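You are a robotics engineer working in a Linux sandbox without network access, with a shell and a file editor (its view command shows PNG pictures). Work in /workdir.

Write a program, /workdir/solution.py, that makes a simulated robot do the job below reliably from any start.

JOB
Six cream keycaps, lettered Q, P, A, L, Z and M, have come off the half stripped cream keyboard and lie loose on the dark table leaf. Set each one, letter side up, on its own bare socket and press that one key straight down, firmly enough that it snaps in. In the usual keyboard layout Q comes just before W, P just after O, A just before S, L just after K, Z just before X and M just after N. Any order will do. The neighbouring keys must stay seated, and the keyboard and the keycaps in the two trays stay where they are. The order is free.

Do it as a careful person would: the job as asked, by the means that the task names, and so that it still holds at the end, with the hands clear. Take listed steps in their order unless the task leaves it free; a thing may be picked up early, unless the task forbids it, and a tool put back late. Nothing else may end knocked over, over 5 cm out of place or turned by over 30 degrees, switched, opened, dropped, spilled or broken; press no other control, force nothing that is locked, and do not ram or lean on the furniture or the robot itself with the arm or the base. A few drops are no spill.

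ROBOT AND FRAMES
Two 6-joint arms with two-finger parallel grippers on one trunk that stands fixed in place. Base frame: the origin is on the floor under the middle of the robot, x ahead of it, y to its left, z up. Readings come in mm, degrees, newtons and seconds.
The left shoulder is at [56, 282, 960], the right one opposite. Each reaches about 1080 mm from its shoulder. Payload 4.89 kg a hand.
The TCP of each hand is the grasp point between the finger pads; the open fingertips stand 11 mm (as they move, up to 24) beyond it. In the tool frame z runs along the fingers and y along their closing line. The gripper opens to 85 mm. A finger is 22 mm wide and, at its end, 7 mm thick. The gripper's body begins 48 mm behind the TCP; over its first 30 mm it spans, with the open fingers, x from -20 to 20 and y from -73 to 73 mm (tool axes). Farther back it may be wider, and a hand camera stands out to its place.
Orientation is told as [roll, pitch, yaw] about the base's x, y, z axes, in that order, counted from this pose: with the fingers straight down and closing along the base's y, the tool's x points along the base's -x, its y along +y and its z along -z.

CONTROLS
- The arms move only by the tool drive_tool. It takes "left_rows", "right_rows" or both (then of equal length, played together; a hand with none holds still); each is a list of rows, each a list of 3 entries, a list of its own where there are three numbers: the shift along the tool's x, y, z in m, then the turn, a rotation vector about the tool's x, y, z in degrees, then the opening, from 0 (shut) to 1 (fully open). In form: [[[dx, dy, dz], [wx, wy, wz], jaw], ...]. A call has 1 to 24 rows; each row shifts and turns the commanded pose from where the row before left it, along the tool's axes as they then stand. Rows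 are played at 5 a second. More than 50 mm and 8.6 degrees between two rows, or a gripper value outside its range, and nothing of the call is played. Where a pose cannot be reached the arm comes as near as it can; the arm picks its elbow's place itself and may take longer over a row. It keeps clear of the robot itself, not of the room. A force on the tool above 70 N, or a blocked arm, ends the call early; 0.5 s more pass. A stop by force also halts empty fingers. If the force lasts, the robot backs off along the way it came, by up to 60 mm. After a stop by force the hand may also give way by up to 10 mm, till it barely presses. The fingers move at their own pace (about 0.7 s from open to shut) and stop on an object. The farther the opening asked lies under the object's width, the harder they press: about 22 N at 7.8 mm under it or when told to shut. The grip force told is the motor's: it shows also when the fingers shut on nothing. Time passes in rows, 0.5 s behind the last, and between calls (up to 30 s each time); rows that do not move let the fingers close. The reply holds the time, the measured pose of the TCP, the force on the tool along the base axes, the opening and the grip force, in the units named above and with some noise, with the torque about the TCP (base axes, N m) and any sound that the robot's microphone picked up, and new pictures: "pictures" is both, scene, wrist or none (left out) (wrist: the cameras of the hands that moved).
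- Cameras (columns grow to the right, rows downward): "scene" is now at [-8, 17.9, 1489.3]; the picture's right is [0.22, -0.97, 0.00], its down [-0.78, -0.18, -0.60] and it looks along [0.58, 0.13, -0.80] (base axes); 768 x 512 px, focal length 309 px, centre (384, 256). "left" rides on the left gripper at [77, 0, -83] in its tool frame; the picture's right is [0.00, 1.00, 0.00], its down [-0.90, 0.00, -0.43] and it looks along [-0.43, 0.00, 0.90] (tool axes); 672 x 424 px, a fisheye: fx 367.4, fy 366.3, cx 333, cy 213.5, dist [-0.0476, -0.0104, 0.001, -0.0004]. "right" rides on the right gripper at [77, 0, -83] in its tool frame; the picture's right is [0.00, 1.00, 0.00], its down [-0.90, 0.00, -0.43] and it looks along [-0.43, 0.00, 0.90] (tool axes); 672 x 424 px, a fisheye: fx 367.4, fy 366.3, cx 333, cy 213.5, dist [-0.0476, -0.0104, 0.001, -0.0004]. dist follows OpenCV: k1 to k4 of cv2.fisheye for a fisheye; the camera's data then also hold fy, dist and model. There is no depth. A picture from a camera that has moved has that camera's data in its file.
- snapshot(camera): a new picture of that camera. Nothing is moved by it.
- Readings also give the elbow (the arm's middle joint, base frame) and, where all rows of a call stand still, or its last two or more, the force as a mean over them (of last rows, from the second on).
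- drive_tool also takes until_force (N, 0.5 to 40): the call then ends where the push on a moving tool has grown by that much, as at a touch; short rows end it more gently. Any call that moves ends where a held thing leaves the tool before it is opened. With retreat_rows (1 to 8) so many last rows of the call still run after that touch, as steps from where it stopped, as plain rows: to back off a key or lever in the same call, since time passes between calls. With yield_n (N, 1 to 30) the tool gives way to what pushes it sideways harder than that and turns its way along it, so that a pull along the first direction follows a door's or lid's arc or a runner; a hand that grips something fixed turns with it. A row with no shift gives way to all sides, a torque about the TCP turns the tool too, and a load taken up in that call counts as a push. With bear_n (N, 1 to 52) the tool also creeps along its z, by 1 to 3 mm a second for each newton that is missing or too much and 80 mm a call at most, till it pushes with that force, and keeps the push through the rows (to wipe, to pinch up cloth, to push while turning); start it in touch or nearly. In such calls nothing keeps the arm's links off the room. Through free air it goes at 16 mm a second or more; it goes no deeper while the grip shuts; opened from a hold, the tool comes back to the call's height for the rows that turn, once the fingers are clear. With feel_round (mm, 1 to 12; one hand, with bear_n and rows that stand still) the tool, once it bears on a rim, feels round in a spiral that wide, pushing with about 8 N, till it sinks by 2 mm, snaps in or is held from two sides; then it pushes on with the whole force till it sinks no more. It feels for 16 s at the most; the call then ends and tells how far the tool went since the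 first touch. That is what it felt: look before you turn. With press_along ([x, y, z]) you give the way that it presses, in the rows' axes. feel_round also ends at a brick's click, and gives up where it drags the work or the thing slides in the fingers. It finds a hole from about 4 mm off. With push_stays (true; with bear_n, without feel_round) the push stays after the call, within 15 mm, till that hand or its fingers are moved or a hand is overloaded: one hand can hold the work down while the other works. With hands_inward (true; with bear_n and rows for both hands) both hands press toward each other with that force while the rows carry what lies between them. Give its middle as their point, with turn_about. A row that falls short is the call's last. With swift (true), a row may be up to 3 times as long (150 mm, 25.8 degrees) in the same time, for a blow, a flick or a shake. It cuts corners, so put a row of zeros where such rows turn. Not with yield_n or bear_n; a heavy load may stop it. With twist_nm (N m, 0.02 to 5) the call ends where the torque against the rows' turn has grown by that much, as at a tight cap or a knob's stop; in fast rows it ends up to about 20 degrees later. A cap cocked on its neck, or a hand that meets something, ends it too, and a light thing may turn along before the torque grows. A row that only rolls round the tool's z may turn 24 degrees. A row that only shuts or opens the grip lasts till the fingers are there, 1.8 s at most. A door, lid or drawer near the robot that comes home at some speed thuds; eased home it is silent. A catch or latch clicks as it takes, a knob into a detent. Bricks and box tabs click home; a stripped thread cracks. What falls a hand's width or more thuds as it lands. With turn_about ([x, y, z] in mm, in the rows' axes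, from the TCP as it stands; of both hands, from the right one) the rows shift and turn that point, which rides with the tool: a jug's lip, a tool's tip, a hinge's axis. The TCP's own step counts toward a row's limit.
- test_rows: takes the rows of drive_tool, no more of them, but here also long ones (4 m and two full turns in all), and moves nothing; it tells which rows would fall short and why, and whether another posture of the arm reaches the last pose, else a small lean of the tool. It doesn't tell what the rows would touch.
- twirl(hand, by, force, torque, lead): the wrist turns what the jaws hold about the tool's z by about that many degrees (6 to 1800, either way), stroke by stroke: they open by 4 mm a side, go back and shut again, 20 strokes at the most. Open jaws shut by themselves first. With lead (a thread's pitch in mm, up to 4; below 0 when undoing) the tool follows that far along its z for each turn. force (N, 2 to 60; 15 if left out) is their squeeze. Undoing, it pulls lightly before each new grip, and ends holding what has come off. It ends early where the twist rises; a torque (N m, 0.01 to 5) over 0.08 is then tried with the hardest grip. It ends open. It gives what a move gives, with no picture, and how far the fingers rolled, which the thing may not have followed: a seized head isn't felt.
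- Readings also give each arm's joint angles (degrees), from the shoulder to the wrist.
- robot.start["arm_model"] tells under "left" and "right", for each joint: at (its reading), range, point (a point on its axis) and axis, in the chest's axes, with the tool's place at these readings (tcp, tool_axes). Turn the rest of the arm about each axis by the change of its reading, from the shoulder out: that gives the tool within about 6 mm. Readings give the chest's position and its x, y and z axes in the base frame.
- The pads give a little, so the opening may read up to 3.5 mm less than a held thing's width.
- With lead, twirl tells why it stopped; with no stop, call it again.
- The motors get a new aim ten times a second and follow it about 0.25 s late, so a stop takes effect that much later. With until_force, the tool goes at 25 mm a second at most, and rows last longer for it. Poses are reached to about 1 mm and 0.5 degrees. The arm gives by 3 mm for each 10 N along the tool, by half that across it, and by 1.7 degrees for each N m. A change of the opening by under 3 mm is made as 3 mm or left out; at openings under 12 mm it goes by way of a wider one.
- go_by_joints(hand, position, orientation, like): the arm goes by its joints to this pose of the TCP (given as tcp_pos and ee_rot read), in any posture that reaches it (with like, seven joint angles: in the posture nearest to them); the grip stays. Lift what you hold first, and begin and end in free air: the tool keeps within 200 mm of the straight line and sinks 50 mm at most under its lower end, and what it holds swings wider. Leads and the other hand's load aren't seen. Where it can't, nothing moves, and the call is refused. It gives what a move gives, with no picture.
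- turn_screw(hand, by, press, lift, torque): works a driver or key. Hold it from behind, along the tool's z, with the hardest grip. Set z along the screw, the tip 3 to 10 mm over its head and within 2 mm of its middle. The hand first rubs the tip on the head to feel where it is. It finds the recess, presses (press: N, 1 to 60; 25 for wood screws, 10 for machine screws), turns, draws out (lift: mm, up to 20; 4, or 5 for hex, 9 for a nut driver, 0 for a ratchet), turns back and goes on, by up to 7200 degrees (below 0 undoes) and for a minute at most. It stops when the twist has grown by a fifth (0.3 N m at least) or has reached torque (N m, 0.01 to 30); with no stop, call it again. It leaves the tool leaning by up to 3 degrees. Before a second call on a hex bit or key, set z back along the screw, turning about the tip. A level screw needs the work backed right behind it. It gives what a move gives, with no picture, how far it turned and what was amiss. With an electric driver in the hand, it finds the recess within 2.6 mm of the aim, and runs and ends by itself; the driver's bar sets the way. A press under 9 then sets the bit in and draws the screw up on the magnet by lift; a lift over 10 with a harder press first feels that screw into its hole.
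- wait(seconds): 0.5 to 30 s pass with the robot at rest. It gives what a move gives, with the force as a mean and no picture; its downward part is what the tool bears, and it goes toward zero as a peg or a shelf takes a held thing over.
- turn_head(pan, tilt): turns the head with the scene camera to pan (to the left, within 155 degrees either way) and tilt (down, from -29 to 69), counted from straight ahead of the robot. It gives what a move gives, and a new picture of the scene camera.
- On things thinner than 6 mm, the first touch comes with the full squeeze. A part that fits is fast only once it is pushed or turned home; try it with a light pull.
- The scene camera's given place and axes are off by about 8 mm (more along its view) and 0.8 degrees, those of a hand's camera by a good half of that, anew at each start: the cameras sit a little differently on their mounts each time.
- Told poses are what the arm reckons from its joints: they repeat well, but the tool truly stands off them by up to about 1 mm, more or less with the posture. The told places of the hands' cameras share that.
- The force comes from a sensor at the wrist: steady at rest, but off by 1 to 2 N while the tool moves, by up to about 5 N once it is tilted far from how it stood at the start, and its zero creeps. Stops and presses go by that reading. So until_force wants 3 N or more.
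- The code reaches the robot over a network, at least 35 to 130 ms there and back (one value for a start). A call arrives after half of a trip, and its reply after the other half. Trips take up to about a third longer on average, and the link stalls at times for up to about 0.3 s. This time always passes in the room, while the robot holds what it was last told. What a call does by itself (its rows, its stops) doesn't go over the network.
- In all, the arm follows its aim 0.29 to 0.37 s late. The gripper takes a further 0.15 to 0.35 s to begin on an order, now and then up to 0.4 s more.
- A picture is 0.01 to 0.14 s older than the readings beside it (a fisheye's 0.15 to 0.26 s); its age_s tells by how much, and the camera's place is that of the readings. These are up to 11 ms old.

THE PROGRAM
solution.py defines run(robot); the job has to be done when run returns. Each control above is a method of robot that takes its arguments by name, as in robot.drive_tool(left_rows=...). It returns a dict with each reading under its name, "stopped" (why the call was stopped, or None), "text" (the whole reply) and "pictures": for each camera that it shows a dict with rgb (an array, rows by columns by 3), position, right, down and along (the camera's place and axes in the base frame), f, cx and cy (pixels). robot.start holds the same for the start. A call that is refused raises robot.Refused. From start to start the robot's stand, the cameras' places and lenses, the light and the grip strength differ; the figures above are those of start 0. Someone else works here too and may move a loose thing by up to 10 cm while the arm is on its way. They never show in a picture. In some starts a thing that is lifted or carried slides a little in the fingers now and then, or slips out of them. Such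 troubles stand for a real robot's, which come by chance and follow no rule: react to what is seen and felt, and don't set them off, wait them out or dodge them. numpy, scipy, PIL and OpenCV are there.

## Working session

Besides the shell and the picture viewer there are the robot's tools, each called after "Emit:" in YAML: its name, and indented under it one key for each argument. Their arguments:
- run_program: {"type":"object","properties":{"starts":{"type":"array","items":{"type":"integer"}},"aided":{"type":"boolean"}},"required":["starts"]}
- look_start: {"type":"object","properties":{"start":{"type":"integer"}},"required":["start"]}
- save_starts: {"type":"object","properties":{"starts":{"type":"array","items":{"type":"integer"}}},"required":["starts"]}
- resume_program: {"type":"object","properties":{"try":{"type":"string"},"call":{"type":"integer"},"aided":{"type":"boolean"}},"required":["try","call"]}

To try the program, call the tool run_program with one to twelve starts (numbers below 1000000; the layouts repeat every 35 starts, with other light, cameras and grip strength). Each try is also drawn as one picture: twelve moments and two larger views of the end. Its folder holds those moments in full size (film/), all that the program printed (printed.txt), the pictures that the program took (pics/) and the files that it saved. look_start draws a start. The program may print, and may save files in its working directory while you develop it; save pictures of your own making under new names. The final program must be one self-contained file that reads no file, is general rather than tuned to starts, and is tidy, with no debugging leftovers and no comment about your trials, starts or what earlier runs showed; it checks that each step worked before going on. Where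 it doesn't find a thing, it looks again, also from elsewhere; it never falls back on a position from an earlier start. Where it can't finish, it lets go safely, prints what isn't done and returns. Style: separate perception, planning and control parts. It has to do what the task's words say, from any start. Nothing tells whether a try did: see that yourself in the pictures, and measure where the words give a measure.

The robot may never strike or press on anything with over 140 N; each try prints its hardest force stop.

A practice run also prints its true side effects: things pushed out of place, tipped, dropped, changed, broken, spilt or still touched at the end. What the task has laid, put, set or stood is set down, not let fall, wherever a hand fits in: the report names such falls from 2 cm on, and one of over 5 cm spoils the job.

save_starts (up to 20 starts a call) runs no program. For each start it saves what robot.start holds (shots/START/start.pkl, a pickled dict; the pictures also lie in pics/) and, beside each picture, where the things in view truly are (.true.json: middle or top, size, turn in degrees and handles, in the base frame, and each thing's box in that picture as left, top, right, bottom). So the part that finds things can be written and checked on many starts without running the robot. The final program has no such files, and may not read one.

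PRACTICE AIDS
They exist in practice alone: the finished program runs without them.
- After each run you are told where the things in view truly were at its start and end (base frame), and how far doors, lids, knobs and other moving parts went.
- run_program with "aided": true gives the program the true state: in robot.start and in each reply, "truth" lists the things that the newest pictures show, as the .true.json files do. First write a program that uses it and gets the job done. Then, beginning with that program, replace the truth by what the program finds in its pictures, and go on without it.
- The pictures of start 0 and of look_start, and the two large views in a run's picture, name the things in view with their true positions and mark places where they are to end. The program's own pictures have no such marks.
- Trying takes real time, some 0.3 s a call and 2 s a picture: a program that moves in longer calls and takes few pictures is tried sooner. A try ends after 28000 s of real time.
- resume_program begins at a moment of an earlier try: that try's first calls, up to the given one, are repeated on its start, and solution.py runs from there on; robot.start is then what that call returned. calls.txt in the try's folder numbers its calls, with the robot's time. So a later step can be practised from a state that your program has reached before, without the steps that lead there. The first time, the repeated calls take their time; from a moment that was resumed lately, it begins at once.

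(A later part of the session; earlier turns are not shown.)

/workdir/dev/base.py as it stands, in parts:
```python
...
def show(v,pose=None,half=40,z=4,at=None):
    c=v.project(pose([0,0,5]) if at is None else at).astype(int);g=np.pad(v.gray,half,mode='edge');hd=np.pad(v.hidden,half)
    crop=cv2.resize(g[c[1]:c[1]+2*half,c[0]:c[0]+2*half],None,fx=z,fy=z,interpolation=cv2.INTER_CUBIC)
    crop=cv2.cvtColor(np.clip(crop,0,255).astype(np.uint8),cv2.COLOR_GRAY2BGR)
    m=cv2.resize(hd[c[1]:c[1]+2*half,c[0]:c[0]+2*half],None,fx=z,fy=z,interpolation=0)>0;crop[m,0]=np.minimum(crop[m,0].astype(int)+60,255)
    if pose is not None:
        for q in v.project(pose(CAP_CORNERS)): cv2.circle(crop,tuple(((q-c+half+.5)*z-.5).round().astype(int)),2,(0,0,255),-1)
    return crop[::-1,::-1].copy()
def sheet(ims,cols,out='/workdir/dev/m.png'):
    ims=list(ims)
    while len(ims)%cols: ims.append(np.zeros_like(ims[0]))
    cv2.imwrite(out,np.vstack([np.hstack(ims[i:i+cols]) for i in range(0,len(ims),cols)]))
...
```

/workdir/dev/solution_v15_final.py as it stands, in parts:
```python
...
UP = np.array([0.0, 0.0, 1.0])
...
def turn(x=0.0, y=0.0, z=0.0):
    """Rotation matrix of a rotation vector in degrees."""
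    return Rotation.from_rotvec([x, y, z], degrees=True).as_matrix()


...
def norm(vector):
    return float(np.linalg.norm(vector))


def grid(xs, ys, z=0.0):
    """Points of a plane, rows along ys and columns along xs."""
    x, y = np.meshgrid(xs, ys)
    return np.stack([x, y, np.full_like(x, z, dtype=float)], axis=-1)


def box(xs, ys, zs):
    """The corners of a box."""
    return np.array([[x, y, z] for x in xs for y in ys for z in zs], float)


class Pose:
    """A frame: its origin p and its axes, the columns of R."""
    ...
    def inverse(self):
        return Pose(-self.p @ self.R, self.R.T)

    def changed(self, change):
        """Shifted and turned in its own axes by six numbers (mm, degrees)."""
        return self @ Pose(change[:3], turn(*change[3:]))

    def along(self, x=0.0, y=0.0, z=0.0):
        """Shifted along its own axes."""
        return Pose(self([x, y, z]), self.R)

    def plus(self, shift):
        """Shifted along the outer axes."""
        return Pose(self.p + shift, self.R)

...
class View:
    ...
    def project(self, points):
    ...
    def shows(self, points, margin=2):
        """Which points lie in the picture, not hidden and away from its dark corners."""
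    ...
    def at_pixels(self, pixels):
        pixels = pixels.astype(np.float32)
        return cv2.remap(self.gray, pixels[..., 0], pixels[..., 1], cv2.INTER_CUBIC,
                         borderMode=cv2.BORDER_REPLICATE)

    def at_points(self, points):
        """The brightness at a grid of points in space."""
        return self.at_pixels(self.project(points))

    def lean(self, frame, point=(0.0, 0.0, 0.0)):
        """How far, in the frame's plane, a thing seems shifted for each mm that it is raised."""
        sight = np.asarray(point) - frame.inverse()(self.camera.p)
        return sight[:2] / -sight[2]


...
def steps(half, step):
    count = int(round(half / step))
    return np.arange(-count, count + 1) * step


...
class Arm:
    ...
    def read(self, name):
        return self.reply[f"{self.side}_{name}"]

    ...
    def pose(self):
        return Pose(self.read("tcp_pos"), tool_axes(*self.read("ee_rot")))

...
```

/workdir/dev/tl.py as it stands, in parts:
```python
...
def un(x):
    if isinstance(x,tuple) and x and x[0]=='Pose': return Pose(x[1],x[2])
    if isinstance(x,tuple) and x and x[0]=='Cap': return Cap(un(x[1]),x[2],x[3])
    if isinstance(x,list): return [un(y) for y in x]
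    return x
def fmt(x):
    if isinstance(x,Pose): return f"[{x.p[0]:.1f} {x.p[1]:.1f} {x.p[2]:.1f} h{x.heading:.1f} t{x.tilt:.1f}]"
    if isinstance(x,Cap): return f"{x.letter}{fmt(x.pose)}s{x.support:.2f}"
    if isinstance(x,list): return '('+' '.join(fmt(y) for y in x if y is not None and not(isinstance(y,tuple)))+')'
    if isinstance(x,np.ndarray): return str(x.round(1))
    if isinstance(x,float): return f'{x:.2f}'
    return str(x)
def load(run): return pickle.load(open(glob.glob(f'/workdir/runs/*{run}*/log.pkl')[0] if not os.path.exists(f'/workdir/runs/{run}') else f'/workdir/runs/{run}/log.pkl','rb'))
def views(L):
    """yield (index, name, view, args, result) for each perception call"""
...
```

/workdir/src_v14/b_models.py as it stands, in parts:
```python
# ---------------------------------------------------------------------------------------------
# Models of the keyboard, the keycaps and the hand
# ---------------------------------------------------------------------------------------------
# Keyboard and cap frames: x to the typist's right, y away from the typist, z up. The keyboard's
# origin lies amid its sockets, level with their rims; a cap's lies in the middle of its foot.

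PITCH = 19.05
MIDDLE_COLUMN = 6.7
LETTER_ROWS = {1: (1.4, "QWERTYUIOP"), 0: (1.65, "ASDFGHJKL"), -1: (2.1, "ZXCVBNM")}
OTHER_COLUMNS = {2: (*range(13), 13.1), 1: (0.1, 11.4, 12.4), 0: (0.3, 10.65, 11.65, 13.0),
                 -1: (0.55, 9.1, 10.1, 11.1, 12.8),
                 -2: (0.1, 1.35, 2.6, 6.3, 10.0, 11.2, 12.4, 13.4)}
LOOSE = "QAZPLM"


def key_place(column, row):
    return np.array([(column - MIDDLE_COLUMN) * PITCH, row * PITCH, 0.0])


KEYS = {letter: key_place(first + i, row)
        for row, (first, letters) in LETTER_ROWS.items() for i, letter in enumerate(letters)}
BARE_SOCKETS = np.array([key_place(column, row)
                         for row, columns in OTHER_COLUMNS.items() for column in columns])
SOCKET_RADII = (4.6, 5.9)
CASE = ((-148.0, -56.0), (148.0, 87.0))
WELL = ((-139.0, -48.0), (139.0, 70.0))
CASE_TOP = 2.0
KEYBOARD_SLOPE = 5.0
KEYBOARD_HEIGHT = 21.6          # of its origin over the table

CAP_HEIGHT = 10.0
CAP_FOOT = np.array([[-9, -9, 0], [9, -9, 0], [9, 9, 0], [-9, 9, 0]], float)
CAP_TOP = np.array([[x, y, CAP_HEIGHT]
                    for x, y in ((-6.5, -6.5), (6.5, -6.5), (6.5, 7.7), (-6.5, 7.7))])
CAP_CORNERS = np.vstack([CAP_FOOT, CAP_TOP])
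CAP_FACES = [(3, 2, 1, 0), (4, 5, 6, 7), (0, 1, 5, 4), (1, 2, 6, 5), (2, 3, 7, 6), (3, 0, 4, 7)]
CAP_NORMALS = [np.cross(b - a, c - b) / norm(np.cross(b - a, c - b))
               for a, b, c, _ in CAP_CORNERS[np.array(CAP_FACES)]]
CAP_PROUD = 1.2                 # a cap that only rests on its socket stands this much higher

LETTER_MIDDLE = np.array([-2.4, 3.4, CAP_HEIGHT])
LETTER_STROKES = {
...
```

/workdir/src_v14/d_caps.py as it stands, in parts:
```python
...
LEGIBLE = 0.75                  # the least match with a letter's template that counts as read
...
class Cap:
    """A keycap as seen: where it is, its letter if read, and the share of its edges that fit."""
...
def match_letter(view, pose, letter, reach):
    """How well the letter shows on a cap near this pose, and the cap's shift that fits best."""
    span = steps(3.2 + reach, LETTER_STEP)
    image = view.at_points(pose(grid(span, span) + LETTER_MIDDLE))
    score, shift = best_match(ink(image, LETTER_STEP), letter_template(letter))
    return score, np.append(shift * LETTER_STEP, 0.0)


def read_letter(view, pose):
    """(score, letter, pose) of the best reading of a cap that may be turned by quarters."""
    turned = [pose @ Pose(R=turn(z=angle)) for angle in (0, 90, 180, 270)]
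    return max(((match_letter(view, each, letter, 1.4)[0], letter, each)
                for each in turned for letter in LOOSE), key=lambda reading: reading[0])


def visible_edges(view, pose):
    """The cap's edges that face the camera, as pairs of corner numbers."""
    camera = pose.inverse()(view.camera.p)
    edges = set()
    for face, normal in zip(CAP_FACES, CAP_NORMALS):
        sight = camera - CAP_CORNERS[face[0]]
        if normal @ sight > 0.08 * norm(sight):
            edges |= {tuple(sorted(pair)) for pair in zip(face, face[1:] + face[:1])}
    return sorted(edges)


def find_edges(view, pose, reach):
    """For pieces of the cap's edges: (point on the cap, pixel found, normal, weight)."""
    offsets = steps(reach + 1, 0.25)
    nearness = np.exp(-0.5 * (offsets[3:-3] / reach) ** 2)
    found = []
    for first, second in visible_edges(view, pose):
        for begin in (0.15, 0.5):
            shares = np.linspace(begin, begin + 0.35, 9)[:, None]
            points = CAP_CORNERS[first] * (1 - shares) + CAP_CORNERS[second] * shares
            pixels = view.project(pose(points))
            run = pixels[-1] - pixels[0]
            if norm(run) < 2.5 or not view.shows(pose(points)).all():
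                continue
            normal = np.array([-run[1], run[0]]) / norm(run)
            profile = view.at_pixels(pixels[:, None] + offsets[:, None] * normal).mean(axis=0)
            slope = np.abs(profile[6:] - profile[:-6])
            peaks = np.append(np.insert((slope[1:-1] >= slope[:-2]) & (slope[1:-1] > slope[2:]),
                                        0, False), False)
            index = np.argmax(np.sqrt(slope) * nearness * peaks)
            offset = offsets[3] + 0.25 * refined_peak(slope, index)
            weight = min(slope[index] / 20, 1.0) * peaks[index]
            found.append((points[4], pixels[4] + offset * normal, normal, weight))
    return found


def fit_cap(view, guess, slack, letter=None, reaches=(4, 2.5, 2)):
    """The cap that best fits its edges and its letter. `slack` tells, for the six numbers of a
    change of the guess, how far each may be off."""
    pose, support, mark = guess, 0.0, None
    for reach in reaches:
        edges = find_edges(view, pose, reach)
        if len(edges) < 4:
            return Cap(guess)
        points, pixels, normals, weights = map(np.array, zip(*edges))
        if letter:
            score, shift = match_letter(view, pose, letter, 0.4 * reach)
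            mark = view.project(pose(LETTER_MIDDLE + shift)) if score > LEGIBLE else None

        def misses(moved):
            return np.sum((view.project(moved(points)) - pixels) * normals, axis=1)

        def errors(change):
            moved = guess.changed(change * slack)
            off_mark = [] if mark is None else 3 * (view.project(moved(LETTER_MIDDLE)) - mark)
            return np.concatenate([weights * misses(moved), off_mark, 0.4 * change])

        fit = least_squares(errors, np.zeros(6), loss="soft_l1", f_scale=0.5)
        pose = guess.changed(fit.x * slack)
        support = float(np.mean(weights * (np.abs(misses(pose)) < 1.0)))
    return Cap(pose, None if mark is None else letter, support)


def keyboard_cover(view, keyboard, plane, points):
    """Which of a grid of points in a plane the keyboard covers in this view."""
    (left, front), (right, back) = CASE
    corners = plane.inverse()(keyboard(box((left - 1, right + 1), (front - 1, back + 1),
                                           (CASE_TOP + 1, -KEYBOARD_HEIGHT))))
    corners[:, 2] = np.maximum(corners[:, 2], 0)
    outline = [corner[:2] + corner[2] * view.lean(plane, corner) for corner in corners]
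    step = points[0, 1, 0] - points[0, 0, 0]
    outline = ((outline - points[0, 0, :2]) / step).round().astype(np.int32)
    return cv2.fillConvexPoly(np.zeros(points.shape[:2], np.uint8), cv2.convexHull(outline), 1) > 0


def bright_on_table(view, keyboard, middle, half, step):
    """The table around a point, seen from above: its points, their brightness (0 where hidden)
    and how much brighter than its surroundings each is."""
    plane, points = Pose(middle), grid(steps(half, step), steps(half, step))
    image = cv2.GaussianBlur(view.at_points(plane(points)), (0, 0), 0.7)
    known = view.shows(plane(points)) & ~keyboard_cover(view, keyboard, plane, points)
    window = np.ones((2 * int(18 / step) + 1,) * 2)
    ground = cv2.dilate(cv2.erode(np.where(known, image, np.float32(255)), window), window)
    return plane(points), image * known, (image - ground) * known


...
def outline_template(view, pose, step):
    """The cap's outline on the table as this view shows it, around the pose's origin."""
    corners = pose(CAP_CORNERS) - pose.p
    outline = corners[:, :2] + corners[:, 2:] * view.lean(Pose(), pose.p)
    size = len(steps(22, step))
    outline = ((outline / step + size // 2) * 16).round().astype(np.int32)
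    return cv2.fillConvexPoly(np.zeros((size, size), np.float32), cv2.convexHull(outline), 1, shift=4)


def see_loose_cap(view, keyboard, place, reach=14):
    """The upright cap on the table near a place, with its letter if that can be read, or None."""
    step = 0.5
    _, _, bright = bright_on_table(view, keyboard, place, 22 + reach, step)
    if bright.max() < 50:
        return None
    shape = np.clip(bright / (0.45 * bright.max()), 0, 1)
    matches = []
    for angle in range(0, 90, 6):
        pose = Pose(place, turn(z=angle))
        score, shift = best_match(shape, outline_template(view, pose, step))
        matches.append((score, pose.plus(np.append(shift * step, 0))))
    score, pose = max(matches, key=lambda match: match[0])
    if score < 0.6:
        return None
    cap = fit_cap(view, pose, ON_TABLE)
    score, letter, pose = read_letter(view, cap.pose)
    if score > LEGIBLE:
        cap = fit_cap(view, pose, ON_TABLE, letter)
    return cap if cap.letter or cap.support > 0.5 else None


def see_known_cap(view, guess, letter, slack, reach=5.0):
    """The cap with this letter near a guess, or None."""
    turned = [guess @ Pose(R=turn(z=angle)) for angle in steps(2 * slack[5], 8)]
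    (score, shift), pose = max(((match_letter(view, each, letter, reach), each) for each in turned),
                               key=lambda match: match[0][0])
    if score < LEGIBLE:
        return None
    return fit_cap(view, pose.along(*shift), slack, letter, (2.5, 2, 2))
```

View /workdir/dev/m.png

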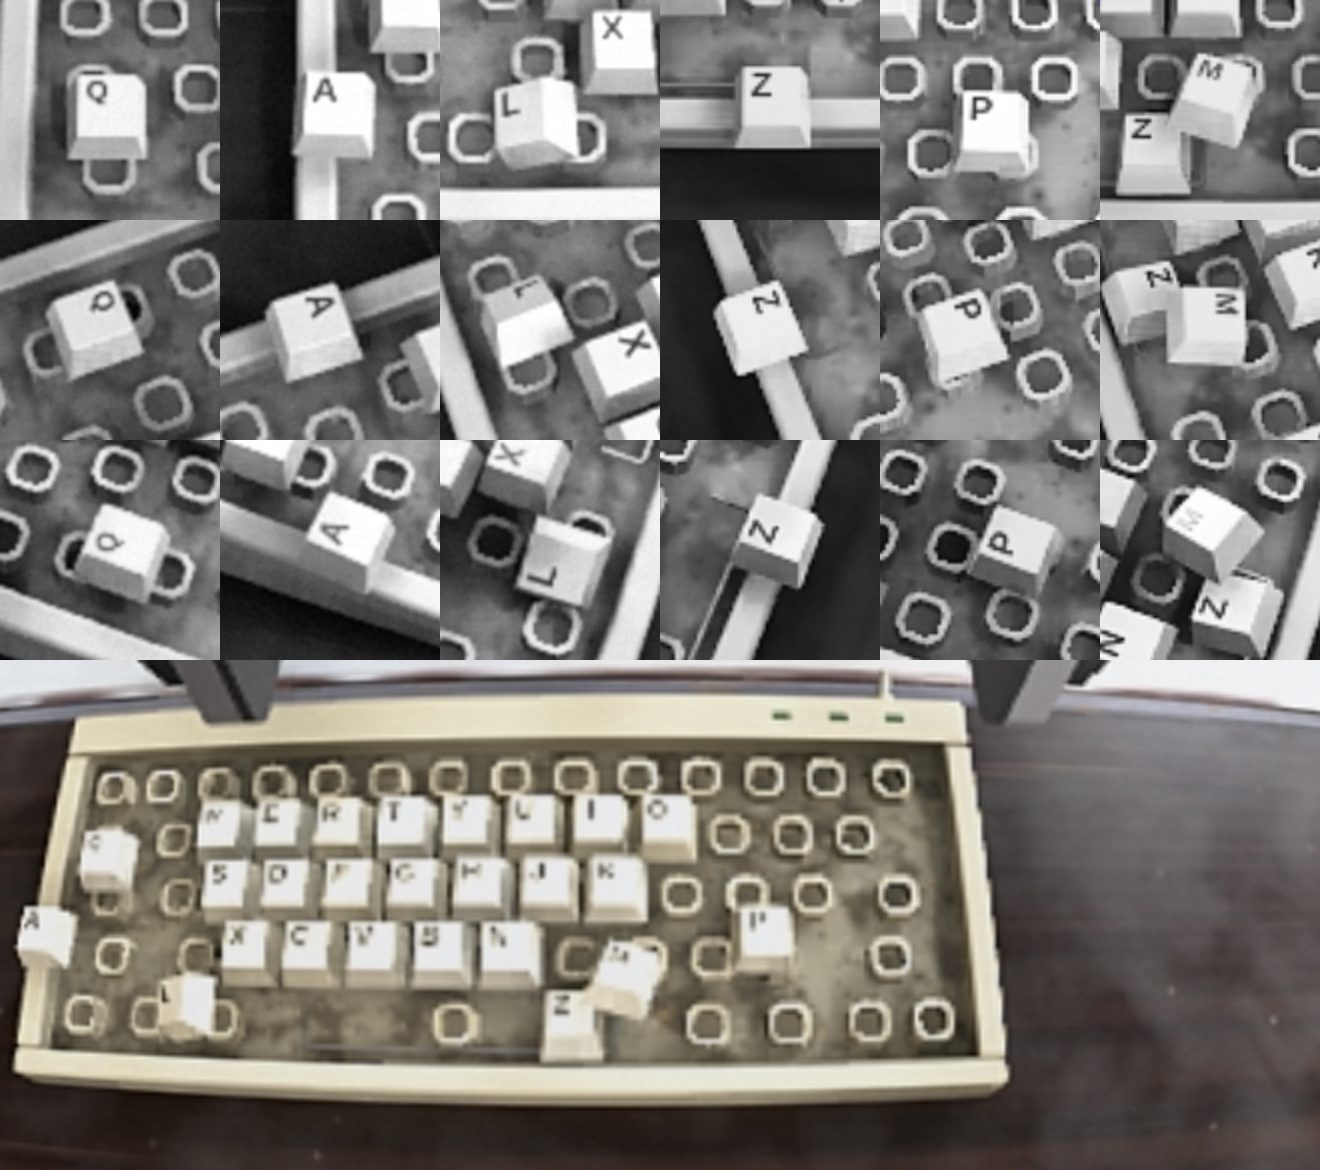

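```bash
cd /workdir && python - <<'E'
exec(open('/workdir/dev/tl.py').read())
import collections
st=pickle.load(open(glob.glob('shots/0/start.pkl')[0],'rb'))
am=st['arm_model']['left']
print([(j['at'],j['range']) for j in (am['joints'] if 'joints' in am else am.values()) if isinstance(j,dict) and 'range' in j])
H=collections.Counter();free=[];light=[]
for d in sorted(glob.glob('runs/*/log.pkl')):
    L=pickle.load(open(d,'rb'))
    for e in L:
        r=e[-1]
        if isinstance(r,dict) and r.get('heard'): H[d.split('/')[1][:3],str(r['heard'])]+=1
    if '/015' in d or '/014' in d:
        for k,n,a,r in L:
            if k=='fn' and n=='inspect':
                p=un(r).pose.p;ky=0
                if min(abs(p[0]-x) for x in(730,790,850))>2.5 and p[0]>729: print(d,p)
            if k=='call' and n=='drive_tool':
                h='left' if 'left_rows' in a else 'right'
                if r[h+'_opening']>20: free.append(r[h+'_finger_force'])
print(dict(H));print(np.percentile(free,[50,99,100]))
E
```

```text
[]Traceback (most recent call last):
  File "<stdin>", line 10, in <module>
KeyError: -1
```

```bash
cd /workdir && python - <<'E'
exec(open('/workdir/dev/tl.py').read())
import collections
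st=pickle.load(open(glob.glob('shots/0/start.pkl')[0],'rb'))
am=st['arm_model']['left']
print(str(am)[:200]); 
import re
print(re.findall(r"'range': \[[^\]]*\]",str(am)))
H=collections.Counter();free=[];light=[]
for d in sorted(glob.glob('runs/*/log.pkl')):
    L=pickle.load(open(d,'rb'))
    for e in L:
        r=e if isinstance(e,dict) else e[-1]
        if isinstance(r,dict) and r.get('heard'): H[d.split('/')[1][:3],str(r['heard'])]+=1
    if '/015' in d or '/014' in d:
        for k,n,a,r in L:
            if k=='fn' and n=='inspect':
                p=un(r).pose.p;ky=0
                if min(abs(p[0]-x) for x in(730,790,850))>2.5 and p[0]>729: print(d,p)
            if k=='call' and n=='drive_tool':
                h='left' if 'left_rows' in a else 'right'
                if r[h+'_opening']>20: free.append(r[h+'_finger_force'])
print(dict(H));print(np.percentile(free,[50,99,100]))
E
```

```text
{'at': [1.61, 1.23, 0.0, 106.66, 107.92, 89.99, 1.59], 'range': [[-170.0, 170.0], [-95.0, 112.0], [0.0, 0.0], [2.0, 164.0], [-66.0, 273.0], [-170.0, 170.0], [-175.0, 175.0]], 'point': [[60.0, 420.0, 0
["'range': [[-170.0, 170.0]"]
{('006', 'snap'): 1, ('006', 'pop'): 1, ('007', 'snap'): 3, ('011', 'snap'): 5, ('012', 'thud'): 1, ('012', 'snap'): 43, ('012', 'thud, thud'): 1, ('014', 'snap'): 24, ('015', 'snap'): 60}
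[0.1 0.2 0.3]
```

```bash
cd /workdir && python - <<'E'
import pickle
L=pickle.load(open('runs/006_start0/log.pkl','rb'))
R=[e if isinstance(e,dict) else e[-1] for e in L]
R=[r for r in R if isinstance(r,dict) and 'left_tcp_pos' in r]
for i,r in enumerate(R):
    if r.get('heard')=='pop':
        for q in R[i-4:i+2]: print(q['left_tcp_pos'],q['left_ee_rot'],q['left_contact_force'],q['left_opening'],q['left_finger_force'],q.get('heard'))
E
```

```text
[844.3, 151.5, 834.3] [-0.1, -4.9, 0.0] [-2.3, 0.5, 9.7] 14.1 22.0 None
[844.3, 151.5, 834.2] [-0.1, -5.0, 0.0] [-2.4, 0.4, 11.5] 14.1 22.1 None
[844.2, 151.2, 833.2] [-0.4, -4.9, 0.1] [-2.9, 0.1, 11.9] 14.1 21.2 snap
[844.7, 151.0, 833.2] [-0.3, -4.8, 0.1] [-4.4, 0.7, 13.4] 14.1 21.5 None
[844.6, 150.7, 833.1] [-0.1, -4.9, 0.0] [-4.4, -0.2, 13.1] 14.1 21.3 pop
```

```bash
cd /workdir && python - <<'E'
s=open('src/d_caps.py').read()
old=s[s.index('def fit_cap('):s.index('def keyboard_cover')]
new='''def find_letters(views, pose, letter, reach):
    """(view, pixel of the letter's middle) for each view in which the letter is legible."""
    matches = [(view, *match_letter(view, pose, letter, reach)) for view in views]
    return [(view, view.project(pose(LETTER_MIDDLE + shift)))
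            for view, score, shift in matches if score > LEGIBLE]


def fit_cap(views, guess, slack, letter=None, reaches=(4, 2.5, 2)):
    """The cap that best fits its edges and its letter in these views. `slack` tells, for the six
    numbers of a change of the guess, how far each may be off."""
    pose, support, marks = guess, 0.0, []
    for reach in reaches:
        found = [(view, find_edges(view, pose, reach)) for view in views]
        found = [(view, *map(np.array, zip(*edges))) for view, edges in found if len(edges) >= 4]
        if not found:
            return Cap(guess)
        weights = np.concatenate([each[-1] for each in found])
        marks = find_letters(views, pose, letter, 0.4 * reach) if letter else []

        def misses(moved):
            return np.concatenate([np.sum((view.project(moved(points)) - pixels) * normals, axis=1)
                                   for view, points, pixels, normals, _ in found])

        def errors(change):
            moved = guess.changed(change * slack)
            off_marks = [3 * (view.project(moved(LETTER_MIDDLE)) - mark) for view, mark in marks]
            return np.concatenate([weights * misses(moved), *off_marks, 0.4 * change])

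        fit = least_squares(errors, np.zeros(6), loss="soft_l1", f_scale=0.5)
        pose = guess.changed(fit.x * slack)
        support = float(np.mean(weights * (np.abs(misses(pose)) < 1.0)))
    return Cap(pose, letter if marks else None, support)


'''
s=s.replace(old,new)
s=s.replace('fit_cap(view, pose','fit_cap([view], pose')
s=s.replace('''    return cv2.fillConvexPoly(np.zeros((size, size), np.float32), cv2.convexHull(outline), 1, shift=4)
''','''    template = np.zeros((size, size), np.float32)
    return cv2.fillConvexPoly(template, cv2.convexHull(outline), 1, shift=4)
''')
old=s[s.index('def see_known_cap('):]
new='''def see_known_cap(view, guess, letter, slack, reach=5.0):
    """The cap with this letter near a guess, or None."""
    turned = [guess @ Pose(R=turn(z=angle)) for angle in steps(2 * slack[5], 8)]
    score, shift, pose = max(((*match_letter(view, each, letter, reach), each) for each in turned),
                             key=lambda match: match[0])
    if score < LEGIBLE:
        return None
    return fit_cap([view], pose.along(*shift), slack, letter, (2.5, 2, 2))
'''
s=s.replace(old,new)
open('src/d_caps.py','w').write(s)
open('src/d_fallen.py','w').write('''# ---------------------------------------------------------------------------------------------
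# Perception: caps that have fallen on the keyboard or tipped over
# ---------------------------------------------------------------------------------------------

ANYHOW = np.array([2.0, 2.0, 2.0, 12.0, 12.0, 12.0])
HEADINGS = [turn(z=angle) for angle in range(0, 360, 15)]
TILTS = [np.eye(3)] + [turn(*heading @ (24, 0, 0)) for heading in HEADINGS[::3]]
ATTITUDES = ([tilt @ heading for tilt in TILTS for heading in HEADINGS[:6]]
             + [heading @ turn(x=102) for heading in HEADINGS]
             + [heading @ turn(x=180) for heading in HEADINGS[:6]])


def spot_strays(view, keyboard, seated_places):
    """Places on the keyboard where a bright thing of a cap's size lies that is no seated key."""
    plane = keyboard.along(z=CAP_MIDDLE[2])
    points = grid(steps(CASE[1][0] + 12, 1.0), np.arange(CASE[0][1] - 12, WELL[1][1] - 8))
    image = view.at_points(plane(points)) * view.shows(plane(points))
    keys = np.zeros(image.shape, np.uint8)
    for place in seated_places:
        outline = outline_in_plane(view, plane, keyboard(place + CAP_CORNERS * (1.1, 1.1, 1)))
        cv2.fillConvexPoly(keys, (outline - points[0, 0, :2]).round().astype(np.int32), 1)
    white = np.percentile(image[keys > 0], 70)
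    plain = cv2.morphologyEx(image * (keys == 0), cv2.MORPH_CLOSE, np.ones((3, 3)))
    disc = cv2.getStructuringElement(cv2.MORPH_ELLIPSE, (13, 13))
    solid = cv2.GaussianBlur(cv2.erode(plain, disc) + 0.2 * plain, (0, 0), 1.0)
    peaks = (solid == cv2.dilate(solid, np.ones((17, 17)))) & (solid > 0.85 * white)
    return list(keyboard(points[peaks]))


def likeness(view, pose, shifts):
    """How much the picture looks like a cap at this pose, for each of its shifts: it has steps
    of brightness at the cap's edges and none within its faces."""
    moves = view.project(pose.p + shifts) - view.project(pose.p)

    def contrast(pixels, others):
        step = view.at_pixels(pixels + moves[:, None]) - view.at_pixels(others + moves[:, None])
        return np.minimum(np.abs(step) / 25, 1).mean(axis=1)

    at_edges, within = [], []
    for ends in visible_edges(view, pose):
        pixels = view.project(pose(np.linspace(*CAP_CORNERS[list(ends)], 7)[1:-1]))
        run = pixels[-1] - pixels[0]
        across = 2 * np.array([-run[1], run[0]]) / max(norm(run), 1e-6)
        at_edges.append(contrast(pixels + across, pixels - across))
    for face in visible_faces(view, pose):
        corners = view.project(pose(CAP_CORNERS[list(face)]))
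        inner = (corners + corners.mean(axis=0)) / 2
        within.append(contrast(inner, np.roll(inner, 1, axis=0)))
    return np.mean(at_edges, axis=0) - 0.5 * np.mean(within, axis=0)


def see_fallen_cap(views, place, floors, taken):
    """The cap near a place, however it lies, from views from several sides; or None. It rests
    at one of the heights `floors` over the place, and not at the places that are `taken`."""
    shifts = np.vstack([grid(steps(12, 1.0), steps(12, 1.0), z).reshape(-1, 3) for z in floors])
    shifts = shifts[[np.linalg.norm((place + shift - taken)[:, :2], axis=1).min() > 12
                     for shift in shifts]]
    guesses = []
    for attitude in ATTITUDES if len(shifts) else ():
        corners = (CAP_CORNERS - CAP_MIDDLE) @ attitude.T
        pose = Pose(place - UP * corners[:, 2].min(), attitude).along(*-CAP_MIDDLE)
        scores = sum(likeness(view, pose, shifts) for view in views)
        guesses.append((scores.max(), pose.plus(shifts[scores.argmax()])))
    guesses.sort(key=lambda guess: -guess[0])
    cap = max((fit_cap(views, pose, ANYHOW) for _, pose in guesses[:12]),
              key=lambda each: each.support, default=None)
    if cap and cap.pose.tilt < TIPPED:
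        score, letter, pose = max((read_letter(view, cap.pose) for view in views),
                                  key=lambda reading: reading[0])
        if score > LEGIBLE:
            cap = fit_cap(views, pose, ANYHOW, letter)
    return cap if cap and (cap.letter or cap.support > 0.55) else None
''')
s=open('src/d_caps.py').read()
old=s[s.index('def visible_edges('):s.index('def find_edges')]
new='''def visible_faces(view, pose):
    """The cap's faces that face the camera, as tuples of corner numbers."""
    sights = pose.inverse()(view.camera.p) - CAP_CORNERS
    return [face for face, normal in zip(CAP_FACES, CAP_NORMALS)
            if normal @ sights[face[0]] > 0.08 * norm(sights[face[0]])]


def visible_edges(view, pose):
    return sorted({tuple(sorted(pair)) for face in visible_faces(view, pose)
                   for pair in zip(face, face[1:] + face[:1])})


'''
s=s.replace(old,new)
old=s[s.index('def keyboard_cover('):s.index('def bright_on_table')]
new='''def outline_in_plane(view, plane, corners):
    """The outline of a body with these corners as the camera sees it against a plane."""
    seen = [corner[:2] + corner[2] * view.lean(plane, corner)
            for corner in plane.inverse()(corners)]
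    return cv2.convexHull(np.float32(seen))[:, 0]


def keyboard_cover(view, keyboard, plane, points):
    """Which of a grid of points in a plane the keyboard covers in this view."""
    (left, front), (right, back) = CASE
    corners = keyboard(box((left - 1, right + 1), (front - 1, back + 1),
                           (CASE_TOP + 1, -KEYBOARD_HEIGHT)))
    corners[:, 2] = np.maximum(corners[:, 2], plane.p[2])
    step = points[0, 1, 0] - points[0, 0, 0]
    outline = (outline_in_plane(view, plane, corners) - points[0, 0, :2]) / step
    cover = np.zeros(points.shape[:2], np.uint8)
    return cv2.fillConvexPoly(cover, outline.round().astype(np.int32), 1) > 0


'''
s=s.replace(old,new)
open('src/d_caps.py','w').write(s)
s=open('src/b_models.py').read()
s=s.replace('''CAP_CORNERS = np.vstack''','''CAP_MIDDLE = np.array([0.0, 0.0, CAP_HEIGHT / 2])
CAP_CORNERS = np.vstack''').replace('''stands this much higher
''','''stands this much higher
TIPPED = 50.0                   # from this tilt on a cap no longer falls back on its foot
''')
open('src/b_models.py','w').write(s)
E
cat > dev/t13.py <<'E'
exec(open('/workdir/dev/tl.py').read())
L=load(sys.argv[1]);ims=[];group=[]
seated=np.array([KEYS[k] for k in KEYS if k not in LOOSE])
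for i,n,v,a,r in views(L):
    if n=='see_mark':
        group.append(v)
        if len(group)==3:
            kb,place=a[0],a[1];t=time.time()
            c=see_fallen_cap(group,place,(-6,-4,-2,0,2),kb(seated))
            print(a[2],fmt(c),round(time.time()-t,1))
            ims+=[show(g,c.pose if c else None,half=40,z=3,at=None if c else place) for g in group];group=[]
    if n=='spot_caps': print('   ',[kb.inverse()(p)[:2].round().tolist() for p in spot_strays(v,a[0],seated)])
sheet(ims,6)
E
python dev/t13.py 016_start9
```

```text
Q None[837.7 170.7 806.4 h-2.0 t158.4]s0.73 2.8
    [[94.0, -18.0], [-121.0, 12.0], [-104.0, 61.0], [27.0, 61.0], [51.0, 61.0], [116.0, 61.0], [136.0, 61.0]]
A None[811.7 188.4 806.1 h85.2 t157.5]s0.69 2.9
    [[93.0, -19.0], [-139.0, -13.0], [-121.0, 13.0], [32.0, 59.0], [72.0, 59.0], [135.0, 59.0], [-108.0, 61.0], [-18.0, 61.0], [18.0, 61.0], [55.0, 61.0], [116.0, 61.0]]
L L[792.7 134.9 796.8 h-91.4 t32.9]s0.92 2.7
    [[36.0, -53.0], [-86.0, -34.0], [94.0, -18.0], [-137.0, -14.0], [-121.0, 13.0], [-106.0, 59.0], [54.0, 61.0], [115.0, 61.0], [135.0, 61.0]]
Z None[773.7 20.2 802.5 h91.2 t171.2]s0.75 2.9
    [[30.0, -53.0], [-85.0, -34.0], [-136.0, -14.0], [-119.0, 13.0], [-135.0, 61.0], [2.0, 61.0], [61.0, 61.0], [97.0, 61.0], [115.0, 61.0], [138.0, 61.0]]
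P P[813.6 -29.7 799.6 h-90.6 t5.6]s0.87 3.1
    [[30.0, -54.0], [-86.0, -34.0], [-137.0, -14.0], [80.0, -14.0], [-122.0, 13.0], [-135.0, 61.0], [-122.0, 61.0], [2.0, 61.0], [64.0, 61.0], [97.0, 61.0], [115.0, 61.0], [137.0, 61.0]]
M M[800.2 9.8 801.4 h-108.3 t11.2]s0.89 3.1
    [[27.0, -52.0], [26.0, -41.0], [-85.0, -34.0], [42.0, -24.0], [-136.0, -14.0], [80.0, -13.0], [-120.0, 13.0], [-135.0, 61.0], [2.0, 61.0], [58.0, 61.0], [97.0, 61.0], [115.0, 61.0], [138.0, 61.0]]
```

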